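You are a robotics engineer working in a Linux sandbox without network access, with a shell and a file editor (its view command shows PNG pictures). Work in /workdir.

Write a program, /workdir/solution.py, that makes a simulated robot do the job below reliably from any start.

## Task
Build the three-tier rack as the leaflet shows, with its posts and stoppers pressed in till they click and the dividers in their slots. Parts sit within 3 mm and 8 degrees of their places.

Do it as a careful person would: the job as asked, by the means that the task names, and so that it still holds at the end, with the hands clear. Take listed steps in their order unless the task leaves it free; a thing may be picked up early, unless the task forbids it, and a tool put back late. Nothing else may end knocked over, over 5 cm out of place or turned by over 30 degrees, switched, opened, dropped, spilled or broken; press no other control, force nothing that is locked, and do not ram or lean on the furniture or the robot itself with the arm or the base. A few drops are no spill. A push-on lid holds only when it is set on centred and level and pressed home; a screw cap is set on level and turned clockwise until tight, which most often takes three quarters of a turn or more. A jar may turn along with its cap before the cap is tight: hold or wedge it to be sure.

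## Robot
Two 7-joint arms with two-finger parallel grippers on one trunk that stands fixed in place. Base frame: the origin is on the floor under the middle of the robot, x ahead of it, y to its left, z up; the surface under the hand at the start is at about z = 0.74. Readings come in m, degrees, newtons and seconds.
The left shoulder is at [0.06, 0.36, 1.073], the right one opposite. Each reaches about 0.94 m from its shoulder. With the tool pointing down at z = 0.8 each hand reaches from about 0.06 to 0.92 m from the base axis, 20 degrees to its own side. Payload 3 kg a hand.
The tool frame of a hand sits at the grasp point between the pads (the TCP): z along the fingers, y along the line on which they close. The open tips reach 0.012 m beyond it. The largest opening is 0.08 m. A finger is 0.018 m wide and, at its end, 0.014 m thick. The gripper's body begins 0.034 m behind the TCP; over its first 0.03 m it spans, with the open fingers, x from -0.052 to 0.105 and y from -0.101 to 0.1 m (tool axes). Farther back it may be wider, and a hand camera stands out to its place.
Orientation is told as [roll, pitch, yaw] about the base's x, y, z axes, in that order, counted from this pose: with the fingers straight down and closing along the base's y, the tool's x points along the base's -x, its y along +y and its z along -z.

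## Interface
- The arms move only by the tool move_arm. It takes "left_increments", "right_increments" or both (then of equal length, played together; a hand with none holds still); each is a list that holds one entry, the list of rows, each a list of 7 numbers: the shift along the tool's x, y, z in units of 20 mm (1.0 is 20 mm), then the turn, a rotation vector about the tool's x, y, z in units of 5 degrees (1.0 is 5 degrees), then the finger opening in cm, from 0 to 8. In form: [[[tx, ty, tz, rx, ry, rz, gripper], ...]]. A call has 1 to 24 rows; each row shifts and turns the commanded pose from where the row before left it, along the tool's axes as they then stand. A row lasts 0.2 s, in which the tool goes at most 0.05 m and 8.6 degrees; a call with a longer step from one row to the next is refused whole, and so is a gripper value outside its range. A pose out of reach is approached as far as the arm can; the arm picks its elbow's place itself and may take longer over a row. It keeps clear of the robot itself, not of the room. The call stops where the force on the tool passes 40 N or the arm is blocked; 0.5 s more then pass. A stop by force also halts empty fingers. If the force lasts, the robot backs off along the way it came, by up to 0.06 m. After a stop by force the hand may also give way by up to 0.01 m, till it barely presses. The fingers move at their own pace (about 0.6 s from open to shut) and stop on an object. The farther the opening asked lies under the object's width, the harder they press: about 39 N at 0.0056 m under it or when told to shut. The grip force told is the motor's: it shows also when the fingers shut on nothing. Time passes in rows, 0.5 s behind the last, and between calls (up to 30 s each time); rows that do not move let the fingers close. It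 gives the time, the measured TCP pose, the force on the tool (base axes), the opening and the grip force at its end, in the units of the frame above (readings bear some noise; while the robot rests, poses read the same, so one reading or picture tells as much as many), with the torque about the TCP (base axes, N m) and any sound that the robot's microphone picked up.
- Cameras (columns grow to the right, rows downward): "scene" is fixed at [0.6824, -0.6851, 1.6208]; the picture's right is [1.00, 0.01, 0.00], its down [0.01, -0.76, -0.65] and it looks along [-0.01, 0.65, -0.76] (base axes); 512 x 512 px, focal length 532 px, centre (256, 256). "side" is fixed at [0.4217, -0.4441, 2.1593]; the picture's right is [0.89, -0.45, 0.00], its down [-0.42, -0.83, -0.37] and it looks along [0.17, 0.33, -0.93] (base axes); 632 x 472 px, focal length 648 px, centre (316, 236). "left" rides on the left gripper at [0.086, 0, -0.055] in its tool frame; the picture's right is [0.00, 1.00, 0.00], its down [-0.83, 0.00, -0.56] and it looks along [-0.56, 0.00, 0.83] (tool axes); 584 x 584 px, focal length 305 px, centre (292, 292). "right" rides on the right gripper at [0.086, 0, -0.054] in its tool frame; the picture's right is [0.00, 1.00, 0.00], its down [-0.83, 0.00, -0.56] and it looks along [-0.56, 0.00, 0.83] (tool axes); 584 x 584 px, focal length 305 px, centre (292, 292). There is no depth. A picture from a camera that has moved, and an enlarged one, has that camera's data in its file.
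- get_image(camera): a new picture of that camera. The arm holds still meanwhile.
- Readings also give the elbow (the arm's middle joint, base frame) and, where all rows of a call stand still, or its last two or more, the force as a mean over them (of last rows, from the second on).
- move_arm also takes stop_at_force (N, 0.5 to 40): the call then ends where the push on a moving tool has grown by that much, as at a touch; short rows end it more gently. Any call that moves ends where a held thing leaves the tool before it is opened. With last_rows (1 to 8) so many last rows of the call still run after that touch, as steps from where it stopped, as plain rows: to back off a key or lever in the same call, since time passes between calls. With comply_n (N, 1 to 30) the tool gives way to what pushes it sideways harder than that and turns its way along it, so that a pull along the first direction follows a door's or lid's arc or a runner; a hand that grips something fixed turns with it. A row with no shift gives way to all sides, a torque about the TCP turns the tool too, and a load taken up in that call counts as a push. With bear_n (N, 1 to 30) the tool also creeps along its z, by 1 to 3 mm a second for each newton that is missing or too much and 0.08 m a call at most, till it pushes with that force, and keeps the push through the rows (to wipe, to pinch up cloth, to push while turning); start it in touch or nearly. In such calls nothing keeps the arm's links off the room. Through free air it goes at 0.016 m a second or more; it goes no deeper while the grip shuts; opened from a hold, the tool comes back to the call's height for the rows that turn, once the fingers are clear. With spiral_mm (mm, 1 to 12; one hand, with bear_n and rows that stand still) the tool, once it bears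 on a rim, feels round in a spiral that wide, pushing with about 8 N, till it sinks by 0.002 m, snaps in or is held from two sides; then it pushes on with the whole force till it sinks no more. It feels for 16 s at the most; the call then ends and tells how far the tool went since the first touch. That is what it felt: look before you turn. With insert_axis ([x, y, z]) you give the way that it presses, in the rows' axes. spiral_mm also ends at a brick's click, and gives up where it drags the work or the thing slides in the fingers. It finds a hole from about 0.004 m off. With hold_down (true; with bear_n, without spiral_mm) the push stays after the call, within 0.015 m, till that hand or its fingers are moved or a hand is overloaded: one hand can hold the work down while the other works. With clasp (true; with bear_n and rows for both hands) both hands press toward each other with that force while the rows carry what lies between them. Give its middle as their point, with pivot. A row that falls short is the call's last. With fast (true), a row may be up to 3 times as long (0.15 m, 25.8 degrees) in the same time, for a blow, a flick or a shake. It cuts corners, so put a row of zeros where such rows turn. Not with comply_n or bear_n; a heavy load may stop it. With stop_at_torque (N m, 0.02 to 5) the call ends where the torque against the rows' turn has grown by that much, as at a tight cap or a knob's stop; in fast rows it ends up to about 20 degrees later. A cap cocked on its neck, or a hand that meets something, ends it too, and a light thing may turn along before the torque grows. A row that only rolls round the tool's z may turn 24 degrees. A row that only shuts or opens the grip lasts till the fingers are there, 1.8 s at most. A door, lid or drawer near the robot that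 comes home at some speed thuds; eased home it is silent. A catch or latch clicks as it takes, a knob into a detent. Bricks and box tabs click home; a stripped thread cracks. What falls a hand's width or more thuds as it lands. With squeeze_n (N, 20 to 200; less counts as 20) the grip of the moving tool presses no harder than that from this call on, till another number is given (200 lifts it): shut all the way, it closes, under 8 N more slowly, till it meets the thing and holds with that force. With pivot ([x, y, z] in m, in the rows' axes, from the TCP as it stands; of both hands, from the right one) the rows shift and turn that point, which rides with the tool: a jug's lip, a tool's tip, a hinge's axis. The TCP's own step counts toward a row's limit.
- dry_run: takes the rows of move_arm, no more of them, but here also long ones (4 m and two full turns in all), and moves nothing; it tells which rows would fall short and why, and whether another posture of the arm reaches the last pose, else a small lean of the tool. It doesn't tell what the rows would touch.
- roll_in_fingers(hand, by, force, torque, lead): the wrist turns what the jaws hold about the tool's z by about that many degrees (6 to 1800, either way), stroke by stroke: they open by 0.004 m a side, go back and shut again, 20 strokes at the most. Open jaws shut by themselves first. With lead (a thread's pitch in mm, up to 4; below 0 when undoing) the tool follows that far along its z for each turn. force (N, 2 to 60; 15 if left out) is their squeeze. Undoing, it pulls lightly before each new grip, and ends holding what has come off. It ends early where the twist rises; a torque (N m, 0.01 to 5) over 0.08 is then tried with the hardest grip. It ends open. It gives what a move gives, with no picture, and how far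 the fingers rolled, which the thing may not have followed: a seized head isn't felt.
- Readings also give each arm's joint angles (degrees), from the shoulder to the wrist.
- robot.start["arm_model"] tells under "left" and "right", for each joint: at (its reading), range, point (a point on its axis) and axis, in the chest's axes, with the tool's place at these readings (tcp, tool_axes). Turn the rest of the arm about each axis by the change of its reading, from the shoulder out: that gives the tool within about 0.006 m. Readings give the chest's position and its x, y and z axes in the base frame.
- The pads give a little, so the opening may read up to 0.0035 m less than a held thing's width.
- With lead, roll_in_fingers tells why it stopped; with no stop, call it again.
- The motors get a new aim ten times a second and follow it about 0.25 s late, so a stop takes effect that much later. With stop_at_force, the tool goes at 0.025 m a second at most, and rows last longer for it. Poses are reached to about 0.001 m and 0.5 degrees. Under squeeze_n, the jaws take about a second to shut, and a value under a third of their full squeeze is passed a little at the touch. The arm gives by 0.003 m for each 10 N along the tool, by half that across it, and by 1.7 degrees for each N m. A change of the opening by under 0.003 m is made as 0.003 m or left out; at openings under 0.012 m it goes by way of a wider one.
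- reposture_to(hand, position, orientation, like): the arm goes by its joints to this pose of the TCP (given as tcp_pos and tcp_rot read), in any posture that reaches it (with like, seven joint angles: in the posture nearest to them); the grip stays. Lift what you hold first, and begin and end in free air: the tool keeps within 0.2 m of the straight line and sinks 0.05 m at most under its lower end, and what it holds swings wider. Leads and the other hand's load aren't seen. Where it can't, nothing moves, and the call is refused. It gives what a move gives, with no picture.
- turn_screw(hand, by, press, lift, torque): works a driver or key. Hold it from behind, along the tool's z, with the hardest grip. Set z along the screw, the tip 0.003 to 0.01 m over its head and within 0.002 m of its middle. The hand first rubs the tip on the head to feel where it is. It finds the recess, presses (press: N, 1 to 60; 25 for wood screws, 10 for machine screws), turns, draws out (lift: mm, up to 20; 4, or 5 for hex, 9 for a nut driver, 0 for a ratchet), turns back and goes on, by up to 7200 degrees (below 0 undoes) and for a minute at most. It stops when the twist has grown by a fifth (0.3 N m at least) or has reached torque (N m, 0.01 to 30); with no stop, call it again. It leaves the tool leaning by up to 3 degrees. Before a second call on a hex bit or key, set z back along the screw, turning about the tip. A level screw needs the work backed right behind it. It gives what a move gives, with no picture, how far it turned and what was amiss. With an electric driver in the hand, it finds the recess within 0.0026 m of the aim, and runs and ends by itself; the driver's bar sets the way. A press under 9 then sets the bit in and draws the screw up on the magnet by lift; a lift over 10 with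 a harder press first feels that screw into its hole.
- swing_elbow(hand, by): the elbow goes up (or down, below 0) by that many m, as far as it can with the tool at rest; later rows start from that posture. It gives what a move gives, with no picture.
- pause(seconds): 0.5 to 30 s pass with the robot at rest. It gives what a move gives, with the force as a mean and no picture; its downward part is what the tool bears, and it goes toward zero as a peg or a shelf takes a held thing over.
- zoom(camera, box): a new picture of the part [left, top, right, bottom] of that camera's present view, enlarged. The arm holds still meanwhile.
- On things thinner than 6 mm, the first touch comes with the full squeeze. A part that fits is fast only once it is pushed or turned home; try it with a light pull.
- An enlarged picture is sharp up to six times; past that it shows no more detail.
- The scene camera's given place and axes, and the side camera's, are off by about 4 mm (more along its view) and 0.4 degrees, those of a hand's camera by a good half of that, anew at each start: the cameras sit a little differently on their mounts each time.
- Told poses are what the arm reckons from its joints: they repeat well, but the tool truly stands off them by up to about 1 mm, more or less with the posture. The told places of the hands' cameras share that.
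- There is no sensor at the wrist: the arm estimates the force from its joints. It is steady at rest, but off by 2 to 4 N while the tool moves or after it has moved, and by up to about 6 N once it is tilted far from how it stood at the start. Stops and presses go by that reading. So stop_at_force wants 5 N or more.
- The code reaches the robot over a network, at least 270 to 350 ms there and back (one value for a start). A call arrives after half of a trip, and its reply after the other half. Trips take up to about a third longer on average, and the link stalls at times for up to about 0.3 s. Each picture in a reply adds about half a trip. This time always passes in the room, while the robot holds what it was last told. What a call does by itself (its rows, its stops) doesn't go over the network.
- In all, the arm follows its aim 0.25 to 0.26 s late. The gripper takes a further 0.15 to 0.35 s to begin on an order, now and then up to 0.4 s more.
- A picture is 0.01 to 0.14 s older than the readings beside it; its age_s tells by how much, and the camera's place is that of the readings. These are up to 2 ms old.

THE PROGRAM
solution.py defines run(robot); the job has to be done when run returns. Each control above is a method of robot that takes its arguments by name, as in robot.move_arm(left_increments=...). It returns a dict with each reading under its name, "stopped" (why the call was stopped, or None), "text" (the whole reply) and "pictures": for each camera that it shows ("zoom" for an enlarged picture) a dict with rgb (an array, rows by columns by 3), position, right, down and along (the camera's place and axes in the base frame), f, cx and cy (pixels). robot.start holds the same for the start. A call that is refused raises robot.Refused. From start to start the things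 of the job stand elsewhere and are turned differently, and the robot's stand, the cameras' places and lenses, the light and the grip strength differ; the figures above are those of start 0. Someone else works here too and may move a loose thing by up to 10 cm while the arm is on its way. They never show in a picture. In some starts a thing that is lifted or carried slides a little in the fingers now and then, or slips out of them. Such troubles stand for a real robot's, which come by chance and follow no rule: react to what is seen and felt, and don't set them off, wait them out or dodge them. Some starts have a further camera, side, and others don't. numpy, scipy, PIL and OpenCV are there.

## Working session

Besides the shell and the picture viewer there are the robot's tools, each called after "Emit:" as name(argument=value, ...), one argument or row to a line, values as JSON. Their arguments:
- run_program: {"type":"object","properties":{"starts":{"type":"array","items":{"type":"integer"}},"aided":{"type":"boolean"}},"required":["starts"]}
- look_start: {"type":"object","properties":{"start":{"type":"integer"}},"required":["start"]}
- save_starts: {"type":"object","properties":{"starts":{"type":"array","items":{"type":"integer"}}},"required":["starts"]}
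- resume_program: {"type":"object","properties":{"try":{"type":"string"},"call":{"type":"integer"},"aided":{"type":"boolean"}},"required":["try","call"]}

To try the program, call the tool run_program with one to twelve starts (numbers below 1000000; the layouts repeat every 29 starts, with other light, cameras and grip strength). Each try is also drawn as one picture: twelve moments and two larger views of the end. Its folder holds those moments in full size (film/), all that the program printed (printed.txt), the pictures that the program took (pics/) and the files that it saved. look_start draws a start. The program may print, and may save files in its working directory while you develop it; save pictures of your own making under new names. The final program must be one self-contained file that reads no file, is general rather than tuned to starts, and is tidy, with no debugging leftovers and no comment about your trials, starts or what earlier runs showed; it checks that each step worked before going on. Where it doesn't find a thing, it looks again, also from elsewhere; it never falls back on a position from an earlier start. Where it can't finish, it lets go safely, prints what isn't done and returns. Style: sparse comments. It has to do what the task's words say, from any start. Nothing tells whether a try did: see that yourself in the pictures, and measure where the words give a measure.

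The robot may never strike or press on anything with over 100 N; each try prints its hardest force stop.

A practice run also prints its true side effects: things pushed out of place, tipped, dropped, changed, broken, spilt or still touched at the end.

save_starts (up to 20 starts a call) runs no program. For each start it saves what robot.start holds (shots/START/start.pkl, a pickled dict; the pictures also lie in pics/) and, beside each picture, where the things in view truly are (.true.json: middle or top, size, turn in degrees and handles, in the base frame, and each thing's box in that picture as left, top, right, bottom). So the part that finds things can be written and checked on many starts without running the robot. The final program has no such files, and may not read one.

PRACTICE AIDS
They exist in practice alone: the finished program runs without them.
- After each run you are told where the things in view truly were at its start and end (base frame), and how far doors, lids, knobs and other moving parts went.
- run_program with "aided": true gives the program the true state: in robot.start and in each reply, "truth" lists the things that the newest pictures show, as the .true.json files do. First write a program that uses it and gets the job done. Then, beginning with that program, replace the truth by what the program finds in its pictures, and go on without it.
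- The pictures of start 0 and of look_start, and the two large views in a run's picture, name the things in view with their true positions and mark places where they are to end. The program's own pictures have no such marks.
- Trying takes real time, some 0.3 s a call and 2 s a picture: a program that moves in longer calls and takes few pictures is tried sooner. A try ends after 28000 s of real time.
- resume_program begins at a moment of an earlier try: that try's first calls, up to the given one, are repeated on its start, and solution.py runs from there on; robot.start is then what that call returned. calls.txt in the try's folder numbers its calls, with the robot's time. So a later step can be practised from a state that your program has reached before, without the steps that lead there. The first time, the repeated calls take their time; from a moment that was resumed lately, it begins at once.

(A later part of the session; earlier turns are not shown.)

Emit:
run_program(
  starts=[202,203,204,205,206,207,208,209,210,211,222,223],
)

```text
start 202: the program ran to its end; ended at 1268 s after 581 calls; force stops 0; side effects: none; picture: runs/041_start202/film.png
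truly, at the start (base frame, m): lavender rack tray middle [0.862, 0.063, 0.769], turned -39.0 degrees; pink rack tray middle [0.882, 0.333, 0.769], turned -92.0 degrees; teal rack tray middle [0.875, -0.197, 0.769], turned -92.0 degrees; yellow divider middle [0.714, -0.118, 0.769], turned -92.0 degrees; yellow divider middle [0.713, -0.17, 0.769], turned -92.0 degrees; yellow divider middle [0.711, -0.222, 0.769], turned -92.0 degrees; yellow divider middle [0.71, -0.274, 0.769], turned -92.0 degrees; white rack post middle [0.692, 0.428, 0.796], turned 178.0 degrees; white rack post middle [0.691, 0.376, 0.796], turned 178.0 degrees; white rack post middle [0.689, 0.324, 0.796], turned 178.0 degrees; white rack post middle [0.688, 0.272, 0.796], turned 178.0 degrees; white rack post middle [0.747, 0.427, 0.796], turned 178.0 degrees; white rack post middle [0.746, 0.375, 0.796], turned 178.0 degrees; white rack post middle [0.744, 0.323, 0.796], turned 178.0 degrees; white rack post middle [0.743, 0.271, 0.796], turned 178.0 degrees; white corner stopper middle [0.683, 0.202, 0.76], turned -19.0 degrees
truly, at the end (base frame, m): lavender rack tray middle [0.801, 0.072, 0.769], turned -91.0 degrees; pink rack tray middle [0.801, 0.072, 0.874], turned -91.0 degrees; teal rack tray middle [0.801, 0.073, 0.979], turned -91.0 degrees; yellow divider middle [0.8, 0.041, 0.773], turned -91.0 degrees; yellow divider middle [0.801, 0.103, 0.773], turned -91.0 degrees; yellow divider middle [0.801, 0.043, 0.983], turned 89.0 degrees; yellow divider middle [0.801, 0.105, 0.983], turned 89.0 degrees; white rack post middle [0.869, -0.028, 0.821], turned -167.0 degrees; white rack post middle [0.731, -0.027, 0.821], turned 177.0 degrees; white rack post middle [0.869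, -0.027, 0.926], turned -152.0 degrees; white rack post middle [0.731, -0.026, 0.926], turned 178.0 degrees; white rack post middle [0.871, 0.17, 0.821], turned -169.0 degrees; white rack post middle [0.733, 0.171, 0.821], turned 178.0 degrees; white rack post middle [0.871, 0.171, 0.926], turned -153.0 degrees; white rack post middle [0.733, 0.172, 0.926], turned 178.0 degrees; white corner stopper middle [0.733, 0.173, 1.002], turned 158.0 degrees
Trying again, as the fingers met something on the way to the white stopper.
Trying again, as the white stopper is not where it was.
The rack is built.

start 203: the program ran to its end; ended at 1205 s after 541 calls; force stops 0; side effects: none; picture: runs/041_start203/film.png
truly, at the start (base frame, m): lavender rack tray middle [0.77, 0.013, 0.769], turned -90.0 degrees; pink rack tray middle [0.874, 0.336, 0.769], turned 172.0 degrees; teal rack tray middle [0.815, -0.251, 0.769], turned -90.0 degrees; yellow divider middle [0.652, -0.177, 0.769], turned -90.0 degrees; yellow divider middle [0.652, -0.229, 0.769], turned -90.0 degrees; yellow divider middle [0.652, -0.281, 0.769], turned -90.0 degrees; yellow divider middle [0.653, -0.333, 0.769], turned -90.0 degrees; white rack post middle [0.614, 0.368, 0.796], turned -180.0 degrees; white rack post middle [0.614, 0.316, 0.796], turned -180.0 degrees; white rack post middle [0.614, 0.264, 0.796], turned -180.0 degrees; white rack post middle [0.614, 0.212, 0.796], turned -180.0 degrees; white rack post middle [0.669, 0.368, 0.796], turned -180.0 degrees; white rack post middle [0.669, 0.316, 0.796], turned -180.0 degrees; white rack post middle [0.669, 0.264, 0.796], turned -180.0 degrees; white rack post middle [0.669, 0.212, 0.796], turned -180.0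 degrees; white corner stopper middle [0.581, -0.029, 0.76], turned -13.0 degrees
truly, at the end (base frame, m): lavender rack tray middle [0.771, 0.013, 0.769], turned -90.0 degrees; pink rack tray middle [0.771, 0.013, 0.874], turned 90.0 degrees; teal rack tray middle [0.772, 0.014, 0.979], turned -90.0 degrees; yellow divider middle [0.771, -0.018, 0.773], turned -90.0 degrees; yellow divider middle [0.771, 0.044, 0.773], turned 90.0 degrees; yellow divider middle [0.772, -0.017, 0.983], turned 90.0 degrees; yellow divider middle [0.771, 0.045, 0.983], turned 90.0 degrees; white rack post middle [0.702, -0.086, 0.821], turned 180.0 degrees; white rack post middle [0.84, 0.112, 0.926], turned -75.0 degrees; white rack post middle [0.702, 0.112, 0.926], turned 179.0 degrees; white rack post middle [0.84, -0.086, 0.821], turned 179.0 degrees; white rack post middle [0.84, 0.112, 0.821], turned -165.0 degrees; white rack post middle [0.702, 0.112, 0.821], turned -179.0 degrees; white rack post middle [0.702, -0.086, 0.926], turned 179.0 degrees; white rack post middle [0.84, -0.086, 0.926], turned 132.0 degrees; white corner stopper middle [0.703, -0.085, 1.002], turned -139.0 degrees
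Trying again, as the white stopper slipped out.
The rack is built.

start 204: the program ran to its end; ended at 1189 s after 564 calls; force stops 0; side effects: none; picture: runs/041_start204/film.png
truly, at the start (base frame, m): lavender rack tray middle [0.839, -0.089, 0.769], turned -91.0 degrees; pink rack tray middle [0.886, 0.22, 0.769], turned -76.0 degrees; teal rack tray middle [0.88, -0.355, 0.769], turned -91.0 degrees; yellow divider middle [0.718, -0.277, 0.769], turned -91.0 degrees; yellow divider middle [0.717, -0.329, 0.769], turned -91.0 degrees; yellow divider middle [0.716, -0.381, 0.769], turned -91.0 degrees; yellow divider middle [0.715, -0.433, 0.769], turned -91.0 degrees; white rack post middle [0.69, 0.269, 0.796], turned 179.0 degrees; white rack post middle [0.689, 0.217, 0.796], turned 179.0 degrees; white rack post middle [0.689, 0.165, 0.796], turned 179.0 degrees; white rack post middle [0.688, 0.113, 0.796], turned 179.0 degrees; white rack post middle [0.745, 0.268, 0.796], turned 179.0 degrees; white rack post middle [0.744, 0.216, 0.796], turned 179.0 degrees; white rack post middle [0.744, 0.164, 0.796], turned 179.0 degrees; white rack post middle [0.743, 0.112, 0.796], turned 179.0 degrees; white corner stopper middle [0.703, -0.208, 0.76], turned 41.0 degrees
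truly, at the end (base frame, m): lavender rack tray middle [0.807, -0.027, 0.769], turned -91.0 degrees; pink rack tray middle [0.808, -0.027, 0.874], turned -91.0 degrees; teal rack tray middle [0.808, -0.027, 0.979], turned -91.0 degrees; yellow divider middle [0.807, -0.057, 0.773], turned -91.0 degrees; yellow divider middle [0.808, 0.005, 0.773], turned 89.0 degrees; yellow divider middle [0.808, -0.057, 0.983], turned -91.0 degrees; yellow divider middle [0.809, 0.005, 0.983], turned 89.0 degrees; white rack post middle [0.878, 0.071, 0.821], turned -153.0 degrees; white rack post middle [0.878, 0.071, 0.926], turned 133.0 degrees; white rack post middle [0.875, -0.127, 0.926], turned -168.0 degrees; white rack post middle [0.737, -0.125, 0.821], turned 178.0 degrees; white rack post middle [0.74, 0.073, 0.821], turned 178.0 degrees; white rack post middle [0.737, -0.125, 0.926], turned 174.0 degrees; white rack post middle [0.74, 0.073, 0.926], turned 172.0 degrees; white rack post middle [0.875, -0.127, 0.821], turned 177.0 degrees; white corner stopper middle [0.876, -0.126, 1.002], turned -140.0 degrees
Trying again, as the white post has slid down to its pin.
The rack is built.

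start 205: the program ran to its end; ended at 1144 s after 541 calls; force stops 0; side effects: none; picture: runs/041_start205/film.png
truly, at the start (base frame, m): lavender rack tray middle [0.828, 0.001, 0.769], turned -58.0 degrees; pink rack tray middle [0.883, 0.343, 0.769], turned 172.0 degrees; teal rack tray middle [0.84, -0.265, 0.769], turned -90.0 degrees; yellow divider middle [0.677, -0.19, 0.769], turned -90.0 degrees; yellow divider middle [0.677, -0.242, 0.769], turned -90.0 degrees; yellow divider middle [0.677, -0.294, 0.769], turned -90.0 degrees; yellow divider middle [0.677, -0.346, 0.769], turned -90.0 degrees; white rack post middle [0.64, 0.355, 0.796], turned 180.0 degrees; white rack post middle [0.64, 0.303, 0.796], turned 180.0 degrees; white rack post middle [0.64, 0.251, 0.796], turned 180.0 degrees; white rack post middle [0.64, 0.199, 0.796], turned 180.0 degrees; white rack post middle [0.695, 0.355, 0.796], turned 180.0 degrees; white rack post middle [0.695, 0.303, 0.796], turned 180.0 degrees; white rack post middle [0.695, 0.251, 0.796], turned 180.0 degrees; white rack post middle [0.695, 0.199, 0.796], turned 180.0 degrees; white corner stopper middle [0.754, 0.221, 0.76], turned 94.0 degrees
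truly, at the end (base frame, m): lavender rack tray middle [0.752, 0.021, 0.769], turned -90.0 degrees; pink rack tray middle [0.752, 0.021, 0.874], turned 90.0 degrees; teal rack tray middle [0.752, 0.021, 0.979], turned -90.0 degrees; yellow divider middle [0.752, -0.01, 0.773], turned -90.0 degrees; yellow divider middle [0.753, 0.052, 0.773], turned 90.0 degrees; yellow divider middle [0.752, -0.009, 0.983], turned -90.0 degrees; yellow divider middle [0.752, 0.053, 0.983], turned 90.0 degrees; white rack post middle [0.683, -0.078, 0.821], turned 178.0 degrees; white rack post middle [0.821, -0.078, 0.926], turned -91.0 degrees; white rack post middle [0.822, 0.12, 0.926], turned -149.0 degrees; white rack post middle [0.821, -0.078, 0.821], turned 165.0 degrees; white rack post middle [0.822, 0.12, 0.821], turned -180.0 degrees; white rack post middle [0.684, 0.12, 0.821], turned 179.0 degrees; white rack post middle [0.683, -0.077, 0.926], turned 178.0 degrees; white rack post middle [0.684, 0.121, 0.926], turned -180.0 degrees; white corner stopper middle [0.683, -0.077, 1.002], turned -102.0 degrees
The rack is built.

start 206: the program ran to its end; ended at 1145 s after 516 calls; force stops 0; side effects: none; picture: runs/041_start206/film.png
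truly, at the start (base frame, m): lavender rack tray middle [0.753, -0.122, 0.769], turned 81.0 degrees; pink rack tray middle [0.769, 0.137, 0.769], turned -90.0 degrees; teal rack tray middle [0.773, -0.393, 0.769], turned -90.0 degrees; yellow divider middle [0.61, -0.317, 0.769], turned -90.0 degrees; yellow divider middle [0.61, -0.369, 0.769], turned -90.0 degrees; yellow divider middle [0.609, -0.421, 0.769], turned -90.0 degrees; yellow divider middle [0.609, -0.473, 0.769], turned -90.0 degrees; white rack post middle [0.576, 0.228, 0.796], turned 180.0 degrees; white rack post middle [0.576, 0.176, 0.796], turned 180.0 degrees; white rack post middle [0.576, 0.124, 0.796], turned 180.0 degrees; white rack post middle [0.575, 0.072, 0.796], turned 180.0 degrees; white rack post middle [0.631, 0.228, 0.796], turned 180.0 degrees; white rack post middle [0.631, 0.176, 0.796], turned 180.0 degrees; white rack post middle [0.631, 0.124, 0.796], turned 180.0 degrees; white rack post middle [0.63, 0.072, 0.796], turned 180.0 degrees; white corner stopper middle [0.583, -0.006, 0.76], turned 146.0 degrees
truly, at the end (base frame, m): lavender rack tray middle [0.755, -0.121, 0.769], turned 81.0 degrees; pink rack tray middle [0.755, -0.122, 0.874], turned -99.0 degrees; teal rack tray middle [0.756, -0.122, 0.979], turned -100.0 degrees; yellow divider middle [0.749, -0.152, 0.773], turned -99.0 degrees; yellow divider middle [0.76, -0.09, 0.773], turned -99.0 degrees; yellow divider middle [0.751, -0.153, 0.983], turned -100.0 degrees; yellow divider middle [0.76, -0.092, 0.983], turned -99.0 degrees; white rack post middle [0.703, -0.013, 0.926], turned -174.0 degrees; white rack post middle [0.671, -0.208, 0.926], turned -173.0 degrees; white rack post middle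 [0.807, -0.231, 0.926], turned 169.0 degrees; white rack post middle [0.839, -0.035, 0.821], turned 126.0 degrees; white rack post middle [0.703, -0.012, 0.821], turned -175.0 degrees; white rack post middle [0.839, -0.035, 0.926], turned 125.0 degrees; white rack post middle [0.67, -0.208, 0.821], turned 169.0 degrees; white rack post middle [0.806, -0.23, 0.821], turned -175.0 degrees; white corner stopper middle [0.704, -0.013, 1.002], turned 106.0 degrees
The rack is built.

start 207: the program ran to its end; ended at 1194 s after 551 calls; force stops 0; side effects: none; picture: runs/041_start207/film.png
truly, at the start (base frame, m): lavender rack tray middle [0.735, -0.05, 0.769], turned -89.0 degrees; pink rack tray middle [0.77, 0.215, 0.769], turned -89.0 degrees; teal rack tray middle [0.853, -0.37, 0.769], turned -5.0 degrees; yellow divider middle [0.618, -0.241, 0.769], turned -89.0 degrees; yellow divider middle [0.619, -0.293, 0.769], turned -89.0 degrees; yellow divider middle [0.62, -0.345, 0.769], turned -89.0 degrees; yellow divider middle [0.62, -0.397, 0.769], turned -89.0 degrees; white rack post middle [0.576, 0.303, 0.796], turned -179.0 degrees; white rack post middle [0.576, 0.251, 0.796], turned -179.0 degrees; white rack post middle [0.577, 0.199, 0.796], turned -179.0 degrees; white rack post middle [0.577, 0.147, 0.796], turned -179.0 degrees; white rack post middle [0.631, 0.304, 0.796], turned -179.0 degrees; white rack post middle [0.631, 0.252, 0.796], turned -179.0 degrees; white rack post middle [0.632, 0.2, 0.796], turned -179.0 degrees; white rack post middle [0.632, 0.148, 0.796], turned -179.0 degrees; white corner stopper middle [0.63, -0.196, 0.76], turned -63.0 degrees
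truly, at the end (base frame, m): lavender rack tray middle [0.738, -0.05, 0.769], turned -89.0 degrees; pink rack tray middle [0.738, -0.049, 0.874], turned -89.0 degrees; teal rack tray middle [0.738, -0.049, 0.979], turned 91.0 degrees; yellow divider middle [0.738, -0.081, 0.773], turned -89.0 degrees; yellow divider middle [0.738, -0.019, 0.773], turned -89.0 degrees; yellow divider middle [0.739, -0.08, 0.983], turned -89.0 degrees; yellow divider middle [0.738, -0.018, 0.983], turned -89.0 degrees; white rack post middle [0.671, -0.15, 0.821], turned -147.0 degrees; white rack post middle [0.805, 0.051, 0.926], turned -87.0 degrees; white rack post middle [0.667, 0.048, 0.926], turned -177.0 degrees; white rack post middle [0.809, -0.148, 0.821], turned -179.0 degrees; white rack post middle [0.805, 0.05, 0.821], turned -165.0 degrees; white rack post middle [0.667, 0.048, 0.821], turned -177.0 degrees; white rack post middle [0.671, -0.15, 0.926], turned 178.0 degrees; white rack post middle [0.809, -0.147, 0.926], turned 168.0 degrees; white corner stopper middle [0.667, 0.048, 1.002], turned 125.0 degrees
The rack is built.

start 208: the program ran to its end; ended at 1233 s after 584 calls; force stops 0; side effects: none; picture: runs/041_start208/film.png
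truly, at the start (base frame, m): lavender rack tray middle [0.735, -0.071, 0.769], turned -90.0 degrees; pink rack tray middle [0.775, 0.194, 0.769], turned -90.0 degrees; teal rack tray middle [0.779, -0.336, 0.769], turned -90.0 degrees; yellow divider middle [0.616, -0.261, 0.769], turned -90.0 degrees; yellow divider middle [0.616, -0.313, 0.769], turned -90.0 degrees; yellow divider middle [0.616, -0.365, 0.769], turned -90.0 degrees; yellow divider middle [0.616, -0.417, 0.769], turned -90.0 degrees; white rack post middle [0.582, 0.285, 0.796], turned 180.0 degrees; white rack post middle [0.582, 0.233, 0.796], turned 180.0 degrees; white rack post middle [0.582, 0.181, 0.796], turned 180.0 degrees; white rack post middle [0.581, 0.129, 0.796], turned 180.0 degrees; white rack post middle [0.637, 0.284, 0.796], turned 180.0 degrees; white rack post middle [0.637, 0.232, 0.796], turned 180.0 degrees; white rack post middle [0.637, 0.18, 0.796], turned 180.0 degrees; white rack post middle [0.636, 0.128, 0.796], turned 180.0 degrees; white corner stopper middle [0.618, -0.026, 0.76], turned 73.0 degrees
truly, at the end (base frame, m): lavender rack tray middle [0.737, -0.071, 0.769], turned -91.0 degrees; pink rack tray middle [0.737, -0.071, 0.874], turned -91.0 degrees; teal rack tray middle [0.737, -0.07, 0.979], turned -90.0 degrees; yellow divider middle [0.736, -0.102, 0.773], turned -90.0 degrees; yellow divider middle [0.737, -0.04, 0.773], turned -91.0 degrees; yellow divider middle [0.737, -0.101, 0.983], turned -90.0 degrees; yellow divider middle [0.737, -0.039, 0.983], turned -90.0 degrees; white rack post middle [0.669, 0.029, 0.821], turned 177.0 degrees; white rack post middle [0.667, -0.169, 0.926], turned -105.0 degrees; white rack post middle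 [0.805, -0.17, 0.926], turned 168.0 degrees; white rack post middle [0.804, -0.171, 0.821], turned 180.0 degrees; white rack post middle [0.807, 0.027, 0.821], turned -154.0 degrees; white rack post middle [0.807, 0.028, 0.926], turned -152.0 degrees; white rack post middle [0.669, 0.029, 0.926], turned 176.0 degrees; white rack post middle [0.666, -0.169, 0.821], turned -178.0 degrees; white corner stopper middle [0.669, 0.029, 1.002], turned 103.0 degrees
Trying again, as the white post slipped out.
The rack is built.

start 209: the program ran to its end; ended at 1154 s after 550 calls; force stops 0; side effects: none; picture: runs/041_start209/film.png
truly, at the start (base frame, m): lavender rack tray middle [0.813, -0.065, 0.769], turned 89.0 degrees; pink rack tray middle [0.777, 0.226, 0.769], turned -89.0 degrees; teal rack tray middle [0.789, -0.304, 0.769], turned -89.0 degrees; yellow divider middle [0.625, -0.231, 0.769], turned -89.0 degrees; yellow divider middle [0.626, -0.283, 0.769], turned -89.0 degrees; yellow divider middle [0.626, -0.335, 0.769], turned -89.0 degrees; yellow divider middle [0.627, -0.387, 0.769], turned -89.0 degrees; white rack post middle [0.583, 0.314, 0.796], turned -179.0 degrees; white rack post middle [0.583, 0.262, 0.796], turned -179.0 degrees; white rack post middle [0.584, 0.21, 0.796], turned -179.0 degrees; white rack post middle [0.584, 0.158, 0.796], turned -179.0 degrees; white rack post middle [0.638, 0.314, 0.796], turned -179.0 degrees; white rack post middle [0.638, 0.262, 0.796], turned -179.0 degrees; white rack post middle [0.639, 0.21, 0.796], turned -179.0 degrees; white rack post middle [0.639, 0.158, 0.796], turned -179.0 degrees; white corner stopper middle [0.625, 0.041, 0.76], turned 76.0 degrees
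truly, at the end (base frame, m): lavender rack tray middle [0.728, -0.039, 0.769], turned 91.0 degrees; pink rack tray middle [0.728, -0.039, 0.874], turned -89.0 degrees; teal rack tray middle [0.728, -0.04, 0.979], turned -89.0 degrees; yellow divider middle [0.728, -0.07, 0.773], turned -89.0 degrees; yellow divider middle [0.727, -0.009, 0.773], turned -89.0 degrees; yellow divider middle [0.728, -0.071, 0.983], turned -89.0 degrees; yellow divider middle [0.727, -0.009, 0.983], turned -90.0 degrees; white rack post middle [0.66, -0.139, 0.821], turned -178.0 degrees; white rack post middle [0.657, 0.059, 0.821], turned -177.0 degrees; white rack post middle [0.657, 0.058, 0.926], turned -178.0 degrees; white rack post middle [0.798, -0.138, 0.821], turned -177.0 degrees; white rack post middle [0.795, 0.06, 0.821], turned -165.0 degrees; white rack post middle [0.795, 0.061, 0.926], turned -165.0 degrees; white rack post middle [0.66, -0.14, 0.926], turned 179.0 degrees; white rack post middle [0.798, -0.137, 0.926], turned 168.0 degrees; white corner stopper middle [0.657, 0.058, 1.002], turned 117.0 degrees
The rack is built.

start 210: the program ran to its end; ended at 1063 s after 492 calls; force stops 0; side effects: none; picture: runs/041_start210/film.png
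truly, at the start (base frame, m): lavender rack tray middle [0.746, -0.049, 0.769], turned -93.0 degrees; pink rack tray middle [0.797, 0.214, 0.769], turned -93.0 degrees; teal rack tray middle [0.778, -0.316, 0.769], turned -93.0 degrees; yellow divider middle [0.619, -0.233, 0.769], turned -93.0 degrees; yellow divider middle [0.616, -0.285, 0.769], turned -93.0 degrees; yellow divider middle [0.614, -0.336, 0.769], turned -93.0 degrees; yellow divider middle [0.611, -0.388, 0.769], turned -93.0 degrees; white rack post middle [0.609, 0.314, 0.796], turned 177.0 degrees; white rack post middle [0.606, 0.262, 0.796], turned 177.0 degrees; white rack post middle [0.604, 0.21, 0.796], turned 177.0 degrees; white rack post middle [0.601, 0.158, 0.796], turned 177.0 degrees; white rack post middle [0.664, 0.311, 0.796], turned 177.0 degrees; white rack post middle [0.661, 0.259, 0.796], turned 177.0 degrees; white rack post middle [0.659, 0.207, 0.796], turned 177.0 degrees; white rack post middle [0.656, 0.155, 0.796], turned 177.0 degrees; white corner stopper middle [0.606, 0.104, 0.76], turned 27.0 degrees
truly, at the end (base frame, m): lavender rack tray middle [0.748, -0.049, 0.769], turned -93.0 degrees; pink rack tray middle [0.749, -0.049, 0.874], turned -93.0 degrees; teal rack tray middle [0.749, -0.049, 0.979], turned -93.0 degrees; yellow divider middle [0.747, -0.08, 0.773], turned -93.0 degrees; yellow divider middle [0.75, -0.018, 0.773], turned -93.0 degrees; yellow divider middle [0.748, -0.08, 0.983], turned -92.0 degrees; yellow divider middle [0.751, -0.019, 0.983], turned 87.0 degrees; white rack post middle [0.822, 0.047, 0.821], turned 114.0 degrees; white rack post middle [0.684, 0.053, 0.821], turned 174.0 degrees; white rack post middle [0.675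, -0.145, 0.926], turned -164.0 degrees; white rack post middle [0.813, -0.151, 0.926], turned 173.0 degrees; white rack post middle [0.674, -0.145, 0.821], turned 174.0 degrees; white rack post middle [0.822, 0.047, 0.926], turned -156.0 degrees; white rack post middle [0.684, 0.053, 0.926], turned 174.0 degrees; white rack post middle [0.812, -0.151, 0.821], turned 161.0 degrees; white corner stopper middle [0.823, 0.047, 1.002], turned 124.0 degrees
The rack is built.

start 211: the program ran to its end; ended at 1146 s after 537 calls; force stops 0; side effects: none; picture: runs/041_start211/film.png
truly, at the start (base frame, m): lavender rack tray middle [0.785, -0.053, 0.769], turned -111.0 degrees; pink rack tray middle [0.834, 0.299, 0.769], turned 12.0 degrees; teal rack tray middle [0.79, -0.315, 0.769], turned -90.0 degrees; yellow divider middle [0.627, -0.24, 0.769], turned -90.0 degrees; yellow divider middle [0.627, -0.292, 0.769], turned -90.0 degrees; yellow divider middle [0.627, -0.344, 0.769], turned -90.0 degrees; yellow divider middle [0.627, -0.396, 0.769], turned -90.0 degrees; white rack post middle [0.59, 0.305, 0.796], turned 180.0 degrees; white rack post middle [0.59, 0.253, 0.796], turned 180.0 degrees; white rack post middle [0.59, 0.201, 0.796], turned 180.0 degrees; white rack post middle [0.59, 0.149, 0.796], turned 180.0 degrees; white rack post middle [0.645, 0.305, 0.796], turned 180.0 degrees; white rack post middle [0.645, 0.253, 0.796], turned 180.0 degrees; white rack post middle [0.645, 0.201, 0.796], turned 180.0 degrees; white rack post middle [0.645, 0.149, 0.796], turned 180.0 degrees; white corner stopper middle [0.583, -0.194, 0.76], turned 86.0 degrees
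truly, at the end (base frame, m): lavender rack tray middle [0.704, -0.031, 0.769], turned -91.0 degrees; pink rack tray middle [0.704, -0.031, 0.874], turned -91.0 degrees; teal rack tray middle [0.704, -0.03, 0.979], turned -91.0 degrees; yellow divider middle [0.703, -0.063, 0.773], turned -91.0 degrees; yellow divider middle [0.704, -0.001, 0.773], turned -91.0 degrees; yellow divider middle [0.704, -0.061, 0.983], turned -91.0 degrees; yellow divider middle [0.705, 0.001, 0.983], turned -91.0 degrees; white rack post middle [0.774, 0.067, 0.821], turned 178.0 degrees; white rack post middle [0.636, 0.068, 0.821], turned -179.0 degrees; white rack post middle [0.634, -0.129, 0.926], turned -148.0 degrees; white rack post middle [0.772, -0.13, 0.926], turned 163.0 degrees; white rack post middle [0.634, -0.13, 0.821], turned 177.0 degrees; white rack post middle [0.774, 0.068, 0.926], turned -168.0 degrees; white rack post middle [0.636, 0.069, 0.926], turned 179.0 degrees; white rack post middle [0.772, -0.131, 0.821], turned -180.0 degrees; white corner stopper middle [0.636, 0.07, 1.002], turned 159.0 degrees
The rack is built.

start 222: the program ran to its end; ended at 1094 s after 503 calls; force stops 0; side effects: none; picture: runs/041_start222/film.png
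truly, at the start (base frame, m): lavender rack tray middle [0.74, 0.04, 0.769], turned -120.0 degrees; pink rack tray middle [0.785, 0.326, 0.769], turned 80.0 degrees; teal rack tray middle [0.79, -0.265, 0.769], turned -90.0 degrees; yellow divider middle [0.627, -0.19, 0.769], turned -90.0 degrees; yellow divider middle [0.627, -0.242, 0.769], turned -90.0 degrees; yellow divider middle [0.627, -0.294, 0.769], turned -90.0 degrees; yellow divider middle [0.627, -0.346, 0.769], turned -90.0 degrees; white rack post middle [0.59, 0.355, 0.796], turned 180.0 degrees; white rack post middle [0.59, 0.303, 0.796], turned 180.0 degrees; white rack post middle [0.59, 0.251, 0.796], turned 180.0 degrees; white rack post middle [0.59, 0.199, 0.796], turned 180.0 degrees; white rack post middle [0.645, 0.355, 0.796], turned 180.0 degrees; white rack post middle [0.645, 0.303, 0.796], turned 180.0 degrees; white rack post middle [0.645, 0.251, 0.796], turned 180.0 degrees; white rack post middle [0.645, 0.199, 0.796], turned 180.0 degrees; white corner stopper middle [0.523, -0.097, 0.751], turned 178.0 degrees
truly, at the end (base frame, m): lavender rack tray middle [0.74, 0.038, 0.769], turned -120.0 degrees; pink rack tray middle [0.741, 0.038, 0.874], turned 60.0 degrees; teal rack tray middle [0.741, 0.039, 0.979], turned -120.0 degrees; yellow divider middle [0.756, 0.065, 0.773], turned -120.0 degrees; yellow divider middle [0.725, 0.012, 0.773], turned -120.0 degrees; yellow divider middle [0.757, 0.066, 0.983], turned 60.0 degrees; yellow divider middle [0.726, 0.013, 0.983], turned 60.0 degrees; white rack post middle [0.731, 0.158, 0.821], turned -179.0 degrees; white rack post middle [0.631, -0.013, 0.821], turned 178.0 degrees; white rack post middle [0.731,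 0.159, 0.926], turned 179.0 degrees; white rack post middle [0.75, -0.082, 0.821], turned 179.0 degrees; white rack post middle [0.85, 0.089, 0.821], turned 121.0 degrees; white rack post middle [0.85, 0.09, 0.926], turned -75.0 degrees; white rack post middle [0.751, -0.082, 0.926], turned -170.0 degrees; white rack post middle [0.632, -0.013, 0.926], turned -179.0 degrees; white corner stopper middle [0.851, 0.09, 1.002], turned -94.0 degrees
The rack is built.

start 223: the program ran to its end; ended at 2785 s after 1044 calls; force stops 0; side effects: rack stopper0 on the floor; picture: runs/041_start223/film.png
truly, at the start (base frame, m): lavender rack tray middle [0.803, 0.065, 0.769], turned -89.0 degrees; pink rack tray middle [0.898, 0.376, 0.769], turned 178.0 degrees; teal rack tray middle [0.854, -0.199, 0.769], turned -89.0 degrees; yellow divider middle [0.689, -0.127, 0.769], turned -89.0 degrees; yellow divider middle [0.691, -0.179, 0.769], turned -89.0 degrees; yellow divider middle [0.692, -0.231, 0.769], turned -89.0 degrees; yellow divider middle [0.693, -0.283, 0.769], turned -89.0 degrees; white rack post middle [0.641, 0.417, 0.796], turned -179.0 degrees; white rack post middle [0.642, 0.365, 0.796], turned -179.0 degrees; white rack post middle [0.643, 0.313, 0.796], turned -179.0 degrees; white rack post middle [0.644, 0.261, 0.796], turned -179.0 degrees; white rack post middle [0.696, 0.418, 0.796], turned -179.0 degrees; white rack post middle [0.697, 0.366, 0.796], turned -179.0 degrees; white rack post middle [0.698, 0.314, 0.796], turned -179.0 degrees; white rack post middle [0.699, 0.262, 0.796], turned -179.0 degrees; white corner stopper middle [0.649, 0.215, 0.76], turned -105.0 degrees
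truly, at the end (base frame, m): lavender rack tray middle [0.861, -0.075, 0.769], turned -89.0 degrees; pink rack tray middle [0.861, -0.075, 0.874], turned 91.0 degrees; teal rack tray middle [0.86, -0.075, 0.979], turned -89.0 degrees; yellow divider middle [0.862, -0.106, 0.773], turned -89.0 degrees; yellow divider middle [0.861, -0.043, 0.773], turned -89.0 degrees; yellow divider middle [0.861, -0.105, 0.983], turned -89.0 degrees; yellow divider middle [0.859, -0.043, 0.983], turned 91.0 degrees; white rack post middle [0.794, -0.175, 0.821], turned -179.0 degrees; white rack post middle [0.791, 0.023, 0.821], turned 58.0 degrees; white rack post middle [0.928, 0.025, 0.926], turned -150.0 degrees; white rack post middle [0.932, -0.173, 0.821], turned 169.0 degrees; white rack post middle [0.929, 0.025, 0.821], turned -150.0 degrees; white rack post middle [0.931, -0.172, 0.926], turned -163.0 degrees; white rack post middle [0.793, -0.175, 0.926], turned -177.0 degrees; white rack post middle [0.79, 0.023, 0.926], turned -175.0 degrees; white corner stopper middle [0.919, -0.881, 0.011], turned 41.0 degrees
Trying again, as the white stopper slipped out.
Trying again, as the yellow divider slipped out.
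Trying again, as the white post has slid down to its pin.
Trying again, as the white post slipped out.
Trying again, as the white stopper slipped out.
Trying again, as no stopper can be brought to its place.
Trying again, as no stopper can be brought to its place.
Trying again, as no stopper can be brought to its place.
Trying again, as no stopper can be brought to its place.
Trying again, as no stopper can be brought to its place.
Trying again, as no stopper can be brought to its place.
Trying again, as no stopper can be brought to its place.
Trying again, as no stopper can be brought to its place.
Trying again, as no stopper can be brought to its place.
The rack is not finished, as no stopper can be brought to its place. Still missing: a stopper on the teal tray.
```

```bash
cd /workdir; cp -r src bak/src_g; L=runs/041_start223/log.txt; n=$(grep -n 'stopper slipped' $L | tail -1 | cut -d: -f1); sed -n "$((n-9)),$((n+1))p" $L | cut -c1-260; sed -n "$n,\$p" $L | grep -v '^      t' | grep -v 'stray.* 0\.[0-4][0-9] \|confirm [^w]\|watch\|inspect\|rack moved' | cut -c1-150 | head -n 48; echo; L=runs/041_start202/log.txt; n=$(grep -n 'met something' $L | tail -1 | cut -d: -f1); sed -n "$((n-11)),$((n+1))p" $L | cut -c1-200
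```

```text
      t1240 l (0.8007 0.2256 0.8081 99.9 0.1 45.0) err [-0.2, -0.5, 0.3] [-0.1, 0.1, 0.0] F [0.0, 2.1, 0.0] w 0.0359 q [8, 56, -7, 77, 65, 57, 61]   
      t1241 l (0.8012 0.2269 0.7992 99.9 0.1 45.0) err [0.3, 0.8, 0.4] [-0.0, 0.1, 0.0] F [1.9, 0.7, -0.9] w 0.0359 q [9, 57, -9, 76, 67, 57, 60]   
      t1243 l (0.8007 0.2259 0.7654 99.9 0.1 45.0) err [-0.2, -0.2, -0.4] [-0.1, 0.1, 0.0] F [1.5, 0.5, 0.4] w 0.0359 q [8, 61, -8, 74, 67, 56, 59] {'stop_at_force': 10}  
      t1245 l (0.8009 0.2254 0.7653 100.4 0.1 45.0) err [0.1, -0.7, -0.4] [0.4, 0.1, 0.0] F [2.9, 1.0, -0.8] w 0.0207 q [8, 61, -8, 74, 68, 56, 59]   
      t1246 l (0.8007 0.2258 0.7957 100.4 0.1 45.0) err [-0.2, -0.0, 0.2] [0.3, 0.1, 0.0] F [0.1, 0.7, -2.4] w 0.0207 q [8, 57, -8, 76, 67, 56, 61]   
   aim (0.6889 0.1231 1.0086 -58.6 -0.0 -43.8) 1.1
      t1250 r (0.5983 -0.5697 1.1085 -0.2 0.3 0.1) err [-1.7, 0.3, -1.5] [-0.2, 0.3, 0.1] F [-1.1, 0.5, -0.9] w 0.0356 q [-4, 4, -18, 108, 2, 68, -22]   
      t1252 r (0.5980 -0.5700 1.1084 -0.2 0.2 0.1) err [-0.3, -0.3, -0.1] [0.0, -0.1, -0.0] F [-0.6, 1.0, -0.8] w 0.0356 q [-16, 4, -6, 108, 1, 68, -22] elbow  
      t1254 l (0.7932 0.2196 0.9200 90.7 -0.1 29.9) err [68.3, 63.5, -97.6] [98.3, -0.1, 29.9] F [1.9, 1.8, -0.1] w 0.0 q [16, 45, -16, 77, 47, 64, 72]  stopped in row 7 (left hand): the held thing left the tool; the commanded pose is now the measured one 
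TROUBLE the white stopper slipped out 
      t1255 l (0.7931 0.2197 0.9197 90.8 -0.1 30.0) err [-0.1, 0.1, -0.3] [0.0, 0.0, 0.1] F [1.5, 1.5, -0.7] w 0.0361 q [16, 45, -16, 77, 47, 64, 72]   
TROUBLE the white stopper slipped out 
search [0.7932 0.2202] {'tray': 0, 'post': 0, 'divider': 0, 'stopper': 2}
   confirm white stopper 0.86 moved [0.2, 0.2, -0.0] lean 89 turn -1.1
   stray stopper 345 [0.8192 0.1518 0.7649] [32.0, 36.0, 44.0] 0.82 [0.8188 0.1524 0.7614] lean 72
   picture v060_search
   found white stopper [0.8188 0.1524 0.7614] lean 72
search [0.6919 0.1191] {'tray': 0, 'post': 0, 'divider': 0, 'stopper': 1}
   confirm white stopper 0.81 moved [0.3, 0.2, 0.2] lean 77 turn -0.0
   confirm white stopper 0.85 moved [0.1, 0.4, 0.0] lean 87 turn -5.2
   picture v061_search
search [0.7034 0.3136] {'tray': 0, 'post': 0, 'divider': 0, 'stopper': 1}
   picture v062_search
search [ 0.7469 -0.1478] {'tray': 0, 'post': 0, 'divider': 0, 'stopper': 1}
   picture v063_search
search [0.8834 0.3174] {'tray': 0, 'post': 0, 'divider': 0, 'stopper': 1}
   picture v064_search
search [ 0.9965 -0.4507] {'tray': 0, 'post': 0, 'divider': 0, 'stopper': 1}
   picture v065_search
search [ 0.8939 -0.1825] {'tray': 0, 'post': 0, 'divider': 0, 'stopper': 1}
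   picture v066_search
search [ 0.8037 -0.0647] {'tray': 0, 'post': 0, 'divider': 0, 'stopper': 1}
   picture v067_search
give room white stopper (np.float64(11.6), 'left', np.float64(1.6), '(0.6917 0.1188 0.8207 90.0 0.0 75.0)', [100.0, 2.1, 0.0])
search [0.7438 0.1274] {'tray': 0, 'post': 0, 'divider': 0, 'stopper': 2}
   confirm white stopper 0.89 moved [0.2, -0.3, -0.1] lean 72 turn 3.9
   stray stopper 318 [0.7834 0.1475 0.7639] [32.0, 36.0, 44.0] 0.87 [0.7837 0.1452 0.7607] lean 72
   picture v068_search
   found white stopper [0.7837 0.1452 0.7607] lean 72
search [0.7657 0.1899] {'tray': 0, 'post': 0, 'divider': 0, 'stopper': 1}
   confirm white stopper 0.90 moved [-0.3, -0.2, -0.2] lean 74 turn -0.3
   confirm white stopper 0.91 moved [-0.3, -0.3, 0.3] lean 72 turn 1.2
   picture v069_search
search [0.7034 0.3136] {'tray': 0, 'post': 0, 'divider': 0, 'stopper': 1}
   picture v070_search
search [0.7487 0.4983] {'tray': 0, 'post': 0, 'divider': 0, 'stopper': 1}
   picture v071_search
search [ 0.714  -0.1863] {'tray': 0, 'post': 0, 'divider': 0, 'stopper': 1}
   picture v072_search
search [ 0.8051 -0.4524] {'tray': 0, 'post': 0, 'divider': 0, 'stopper': 1}
   picture v073_search
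search [0.8834 0.3174] {'tray': 0, 'post': 0, 'divider': 0, 'stopper': 1}
   picture v074_search
search [1.0012 0.2915] {'tray': 0, 'post': 0, 'divider': 0, 'stopper': 1}
   picture v075_search
search [ 0.8939 -0.1825] {'tray': 0, 'post': 0, 'divider': 0, 'stopper': 1}
   picture v076_search
give room white stopper (np.float64(10.9), 'right', np.float64(1.8), '(0.7926 -0.0756 0.8207 -100.0 0.0 75.0)', [2.1, -100.0, 0.0])
search [0.8188 0.1523] {'tray': 0, 'post': 0, 'divider': 0, 'stopper': 2}

pick white stopper at [ 0.6564 -0.0694  0.7603] right cost 7.61 (0.6562 -0.0719 0.7629 85.0 0.0 0.0)
      t971 r (0.6563 -0.0723 1.0378 84.9 0.2 -0.2) err [0.1, -0.4, -0.2] [-0.1, 0.2, -0.2] F [1.2, 0.8, 0.1] w 0.0798 q [6, 23, 23, 94, -9, 65, -54]   
      t973 r (0.6564 -0.0721 1.0381 85.1 0.0 0.0) err [0.2, -0.1, 0.1] [0.1, -0.1, 0.1] F [1.3, 2.2, 2.9] w 0.0798 q [25, 22, 1, 94, 0, 64, -59] elbow  
      t975 r (0.6565 -0.0716 0.8072 85.1 0.0 0.1) err [0.3, 0.3, -0.7] [0.1, 0.0, 0.1] F [0.6, 3.0, 2.2] w 0.0798 q [24, 40, 2, 100, -2, 39, -58]   
   confirm white stopper 0.85 moved [-0.1, -0.5, 0.2] lean 91 turn 0.1
   picture v048_at_stopper
   grip (0.6561 -0.0724 0.7631 85.1 0.0 0.0) 0.033 cost 7.65
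      t978 r (0.6560 -0.0715 0.8048 85.1 0.0 0.1) err [-0.3, 0.3, 0.2] [0.1, 0.0, 0.1] F [0.0, 1.9, 1.7] w 0.0325 q [24, 41, 2, 100, -2, 39, -58]   
      t979 r (0.6560 -0.0715 0.8047 85.1 0.0 0.1) err [-0.1, 0.9, -0.4] [0.0, 0.0, 0.1] F [0.0, 1.9, 1.7] w 0.0325 q [24, 41, 2, 100, -2, 39, -58]   
      t980 r (0.6565 -0.0726 0.7965 85.1 0.0 0.1) err [0.4, -0.2, 0.4] [0.0, 0.0, 0.1] F [0.4, 1.2, 2.6] w 0.0325 q [24, 42, 2, 100, -2, 38, -58]   
      t982 r (0.6578 -0.0723 0.7731 85.0 -0.3 -0.0) err [1.7, 0.1, 10.0] [-0.1, -0.3, -0.0] F [-0.4, 1.5, 2.2] w 0.0325 q [25, 45, 1, 99, -1, 36, -58] {'stop_at_force': 10} stopped in row 7 (right han
TROUBLE the fingers met something on the way to the white stopper 
      t984 r (0.6557 -0.0728 0.8030 85.1 -0.2 0.0) err [-2.1, -0.5, -0.7] [0.1, 0.1, 0.0] F [1.3, 3.1, 1.2] w 0.0325 q [25, 41, 1, 101, -1, 38, -58]   
```

View /workdir/runs/041_start223/film.png

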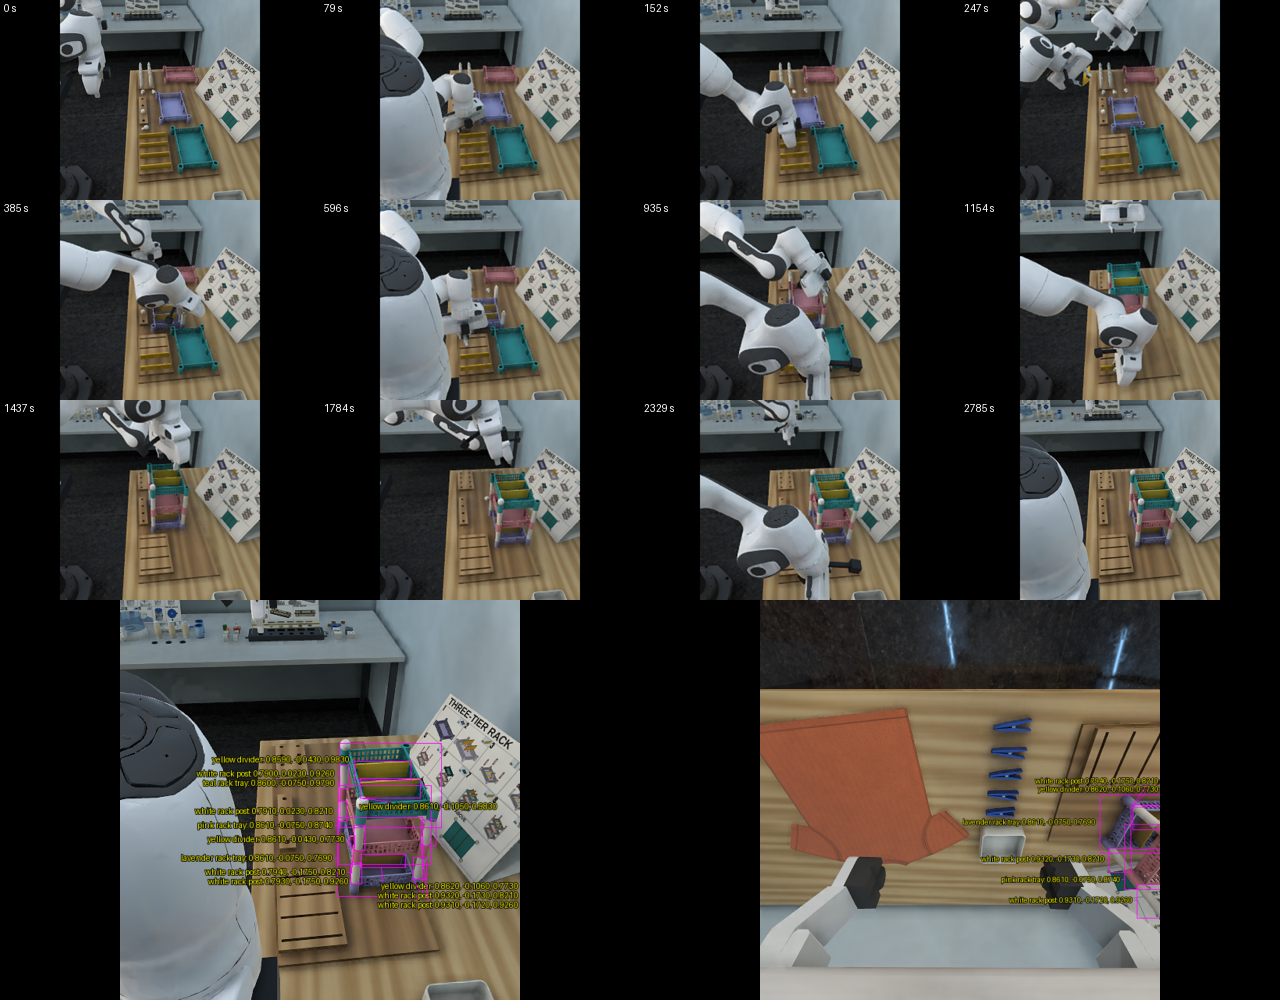

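```bash
cd /workdir; L=runs/041_start223/log.txt; n=$(grep -n 'stopper slipped' $L | head -1 | cut -d: -f1); grep 'head\|^site' $L | grep -v 'post\|divid\|tray' | head -6; sed -n "$((n-18)),$((n+1))p" $L | grep -v 'w 0.07\|w 0.03[0-9]* .*   $' | cut -c1-260; grep -v '^      t' $L | grep 'give room\|^STEP stopper\|^pick white stopper\|pressed\|^relay\|TROUBLE' | tail -n 52 | head -n 24 | cut -c1-150
```

```text
    white stopper [0.6492 0.0353 0.7732] lean 0 head -134.4
    white stopper [0.7156 0.2084 0.7601] lean 90 head 105.6
    white stopper [ 0.6613 -0.0637  0.76  ] lean 90 head -155.9
    white stopper [0.6504 0.2213 0.7604] lean 89 head -105.4
site 3.03 [] 3.02 [0.7745 0.0251]
site 3.03 [] 2.58 [0.762  0.0248]
site 3.03 [] 3.02 [0.7745 0.0251]
relay stopper 312 [2.4, 2.4, 2.5, 2.5, 2.6, 2.7, 2.7, 2.7] 7.4
pick white stopper at [ 0.6613 -0.0637  0.76  ] left cost 7.42 (0.6558 -0.0661 0.7626 -65.9 0.0 0.0)
      t64 r (0.6161 -0.4922 1.0978 20.7 0.2 1.5) err [0.2, -0.3, -0.5] [0.2, 0.2, -0.1] F [0.4, 0.3, -0.6] w 0.0801 q [2, 4, -15, 110, 0, 68, -34]   
      t66 r (0.6005 -0.5706 1.1096 -0.1 0.1 0.1) err [0.5, -0.6, -0.4] [-0.1, 0.1, 0.1] F [-0.6, 1.2, -1.6] w 0.0801 q [-3, 4, -19, 108, 2, 68, -22]   
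      t67 r (0.6001 -0.5701 1.1103 -0.0 0.1 0.1) err [-0.1, 0.1, 0.4] [0.0, 0.1, 0.1] F [0.3, 0.0, -1.9] w 0.0801 q [-20, 4, -2, 108, 0, 68, -21] elbow  
      t72 l (0.6553 -0.0660 0.8079 -66.0 -0.2 -0.2) err [-0.5, 0.1, 0.3] [-0.1, -0.2, -0.2] F [-0.1, -0.1, 0.4] w 0.0801 q [34, 52, 2, 79, -1, 49, -30]   
   confirm white stopper 0.89 moved [-0.1, 0.2, 0.0] lean 90 turn 0.6
   picture v001_at_stopper
   grip (0.6558 -0.0660 0.7626 -65.3 0.0 0.0) 0.044 cost 7.45
      t74 l (0.6554 -0.0662 0.8050 -66.0 -0.2 -0.2) err [-0.3, -0.1, 0.3] [-0.1, -0.1, -0.1] F [0.7, -0.1, 0.3] w 0.044 q [34, 52, 2, 79, -1, 49, -30]   
      t76 l (0.6554 -0.0663 0.8050 -65.5 0.1 0.2) err [-0.4, -0.3, 0.4] [-0.2, 0.1, 0.2] F [0.5, 1.1, 0.5] w 0.044 q [35, 52, 1, 78, -2, 49, -29]   
      t76 l (0.6561 -0.0660 0.7957 -65.5 0.1 0.2) err [0.3, 0.0, 0.1] [-0.2, 0.1, 0.2] F [0.7, -0.7, 1.4] w 0.044 q [36, 53, 0, 78, 0, 49, -30]   
      t79 l (0.6554 -0.0660 0.7629 -65.2 -0.2 -0.1) err [-0.4, 0.0, 0.3] [0.1, -0.2, -0.1] F [-0.5, -1.1, 1.9] w 0.044 q [36, 57, 0, 77, 0, 46, -30] {'stop_at_force': 10}  
   aim (0.7664 0.2140 0.7639 10.0 -0.3 -0.0) 6.3
      t86 l (0.7668 0.2152 0.7895 10.0 -0.5 0.1) err [0.4, 1.2, 0.6] [0.0, -0.2, 0.1] F [-0.4, -0.5, -0.7] w 0.0222 q [23, 53, -15, 82, 17, 47, 12]  stopped in row 14 (left hand): the held thing left the tool; the commanded pose is now the measured one 
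TROUBLE the white stopper slipped out 
      t87 l (0.7669 0.2153 0.7896 9.9 -0.5 0.2) err [0.1, 0.1, 0.1] [-0.1, 0.0, 0.1] F [0.0, -0.2, 1.7] w 0.0442 q [23, 53, -15, 82, 17, 47, 12]   
STEP stopper teal [ 0.8346 -0.0757  0.9852]
pick white stopper at [0.6492 0.0323 0.7731] right cost 1.44 (0.6493 0.0323 0.7798 0.0 0.0 -22.0)
   pressed to -0.1 mm, clicked True
STEP stopper teal [ 0.8343 -0.0757  0.9852]
pick white stopper at [0.801  0.2244 0.7601] left cost 2.30 (0.8008 0.2259 0.7655 99.9 0.0 45.0)
TROUBLE the white stopper slipped out 
give room white stopper (np.float64(11.6), 'left', np.float64(1.6), '(0.6917 0.1188 0.8207 90.0 0.0 75.0)', [100.0, 2.1, 0.0])
give room white stopper (np.float64(10.9), 'right', np.float64(1.8), '(0.7926 -0.0756 0.8207 -100.0 0.0 75.0)', [2.1, -100.0, 0.0])
STEP stopper teal [ 0.9312 -0.1719  0.9852]
pick white stopper at [0.7833 0.145  0.761 ] left cost 2.33 (0.7813 0.1413 0.7666 61.3 0.0 -12.0)
   pressed to 0.6 mm, clicked True
STEP stopper teal [ 0.9299 -0.1718  0.9852]
relay stopper 264 [4.0, 4.1, 4.2, 4.2, 4.2, 4.2, 4.2, 4.3] 9.8
pick white stopper at [0.8187 0.1524 0.7614] left cost 9.84 (0.8187 0.1524 0.7656 -59.9 0.0 -12.0)
pick white stopper at [0.6504 0.0036 0.7761] right cost 2.73 (0.6492 0.0100 0.7817 100.4 0.0 30.0)
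   pressed to 0.2 mm, clicked True
give room white stopper None
STEP stopper teal [0.9289 0.026  0.9852]
give room white stopper None
TROUBLE no stopper can be brought to its place 
give room white stopper None
STEP stopper teal [0.9289 0.026  0.9852]
give room white stopper None
TROUBLE no stopper can be brought to its place 
```

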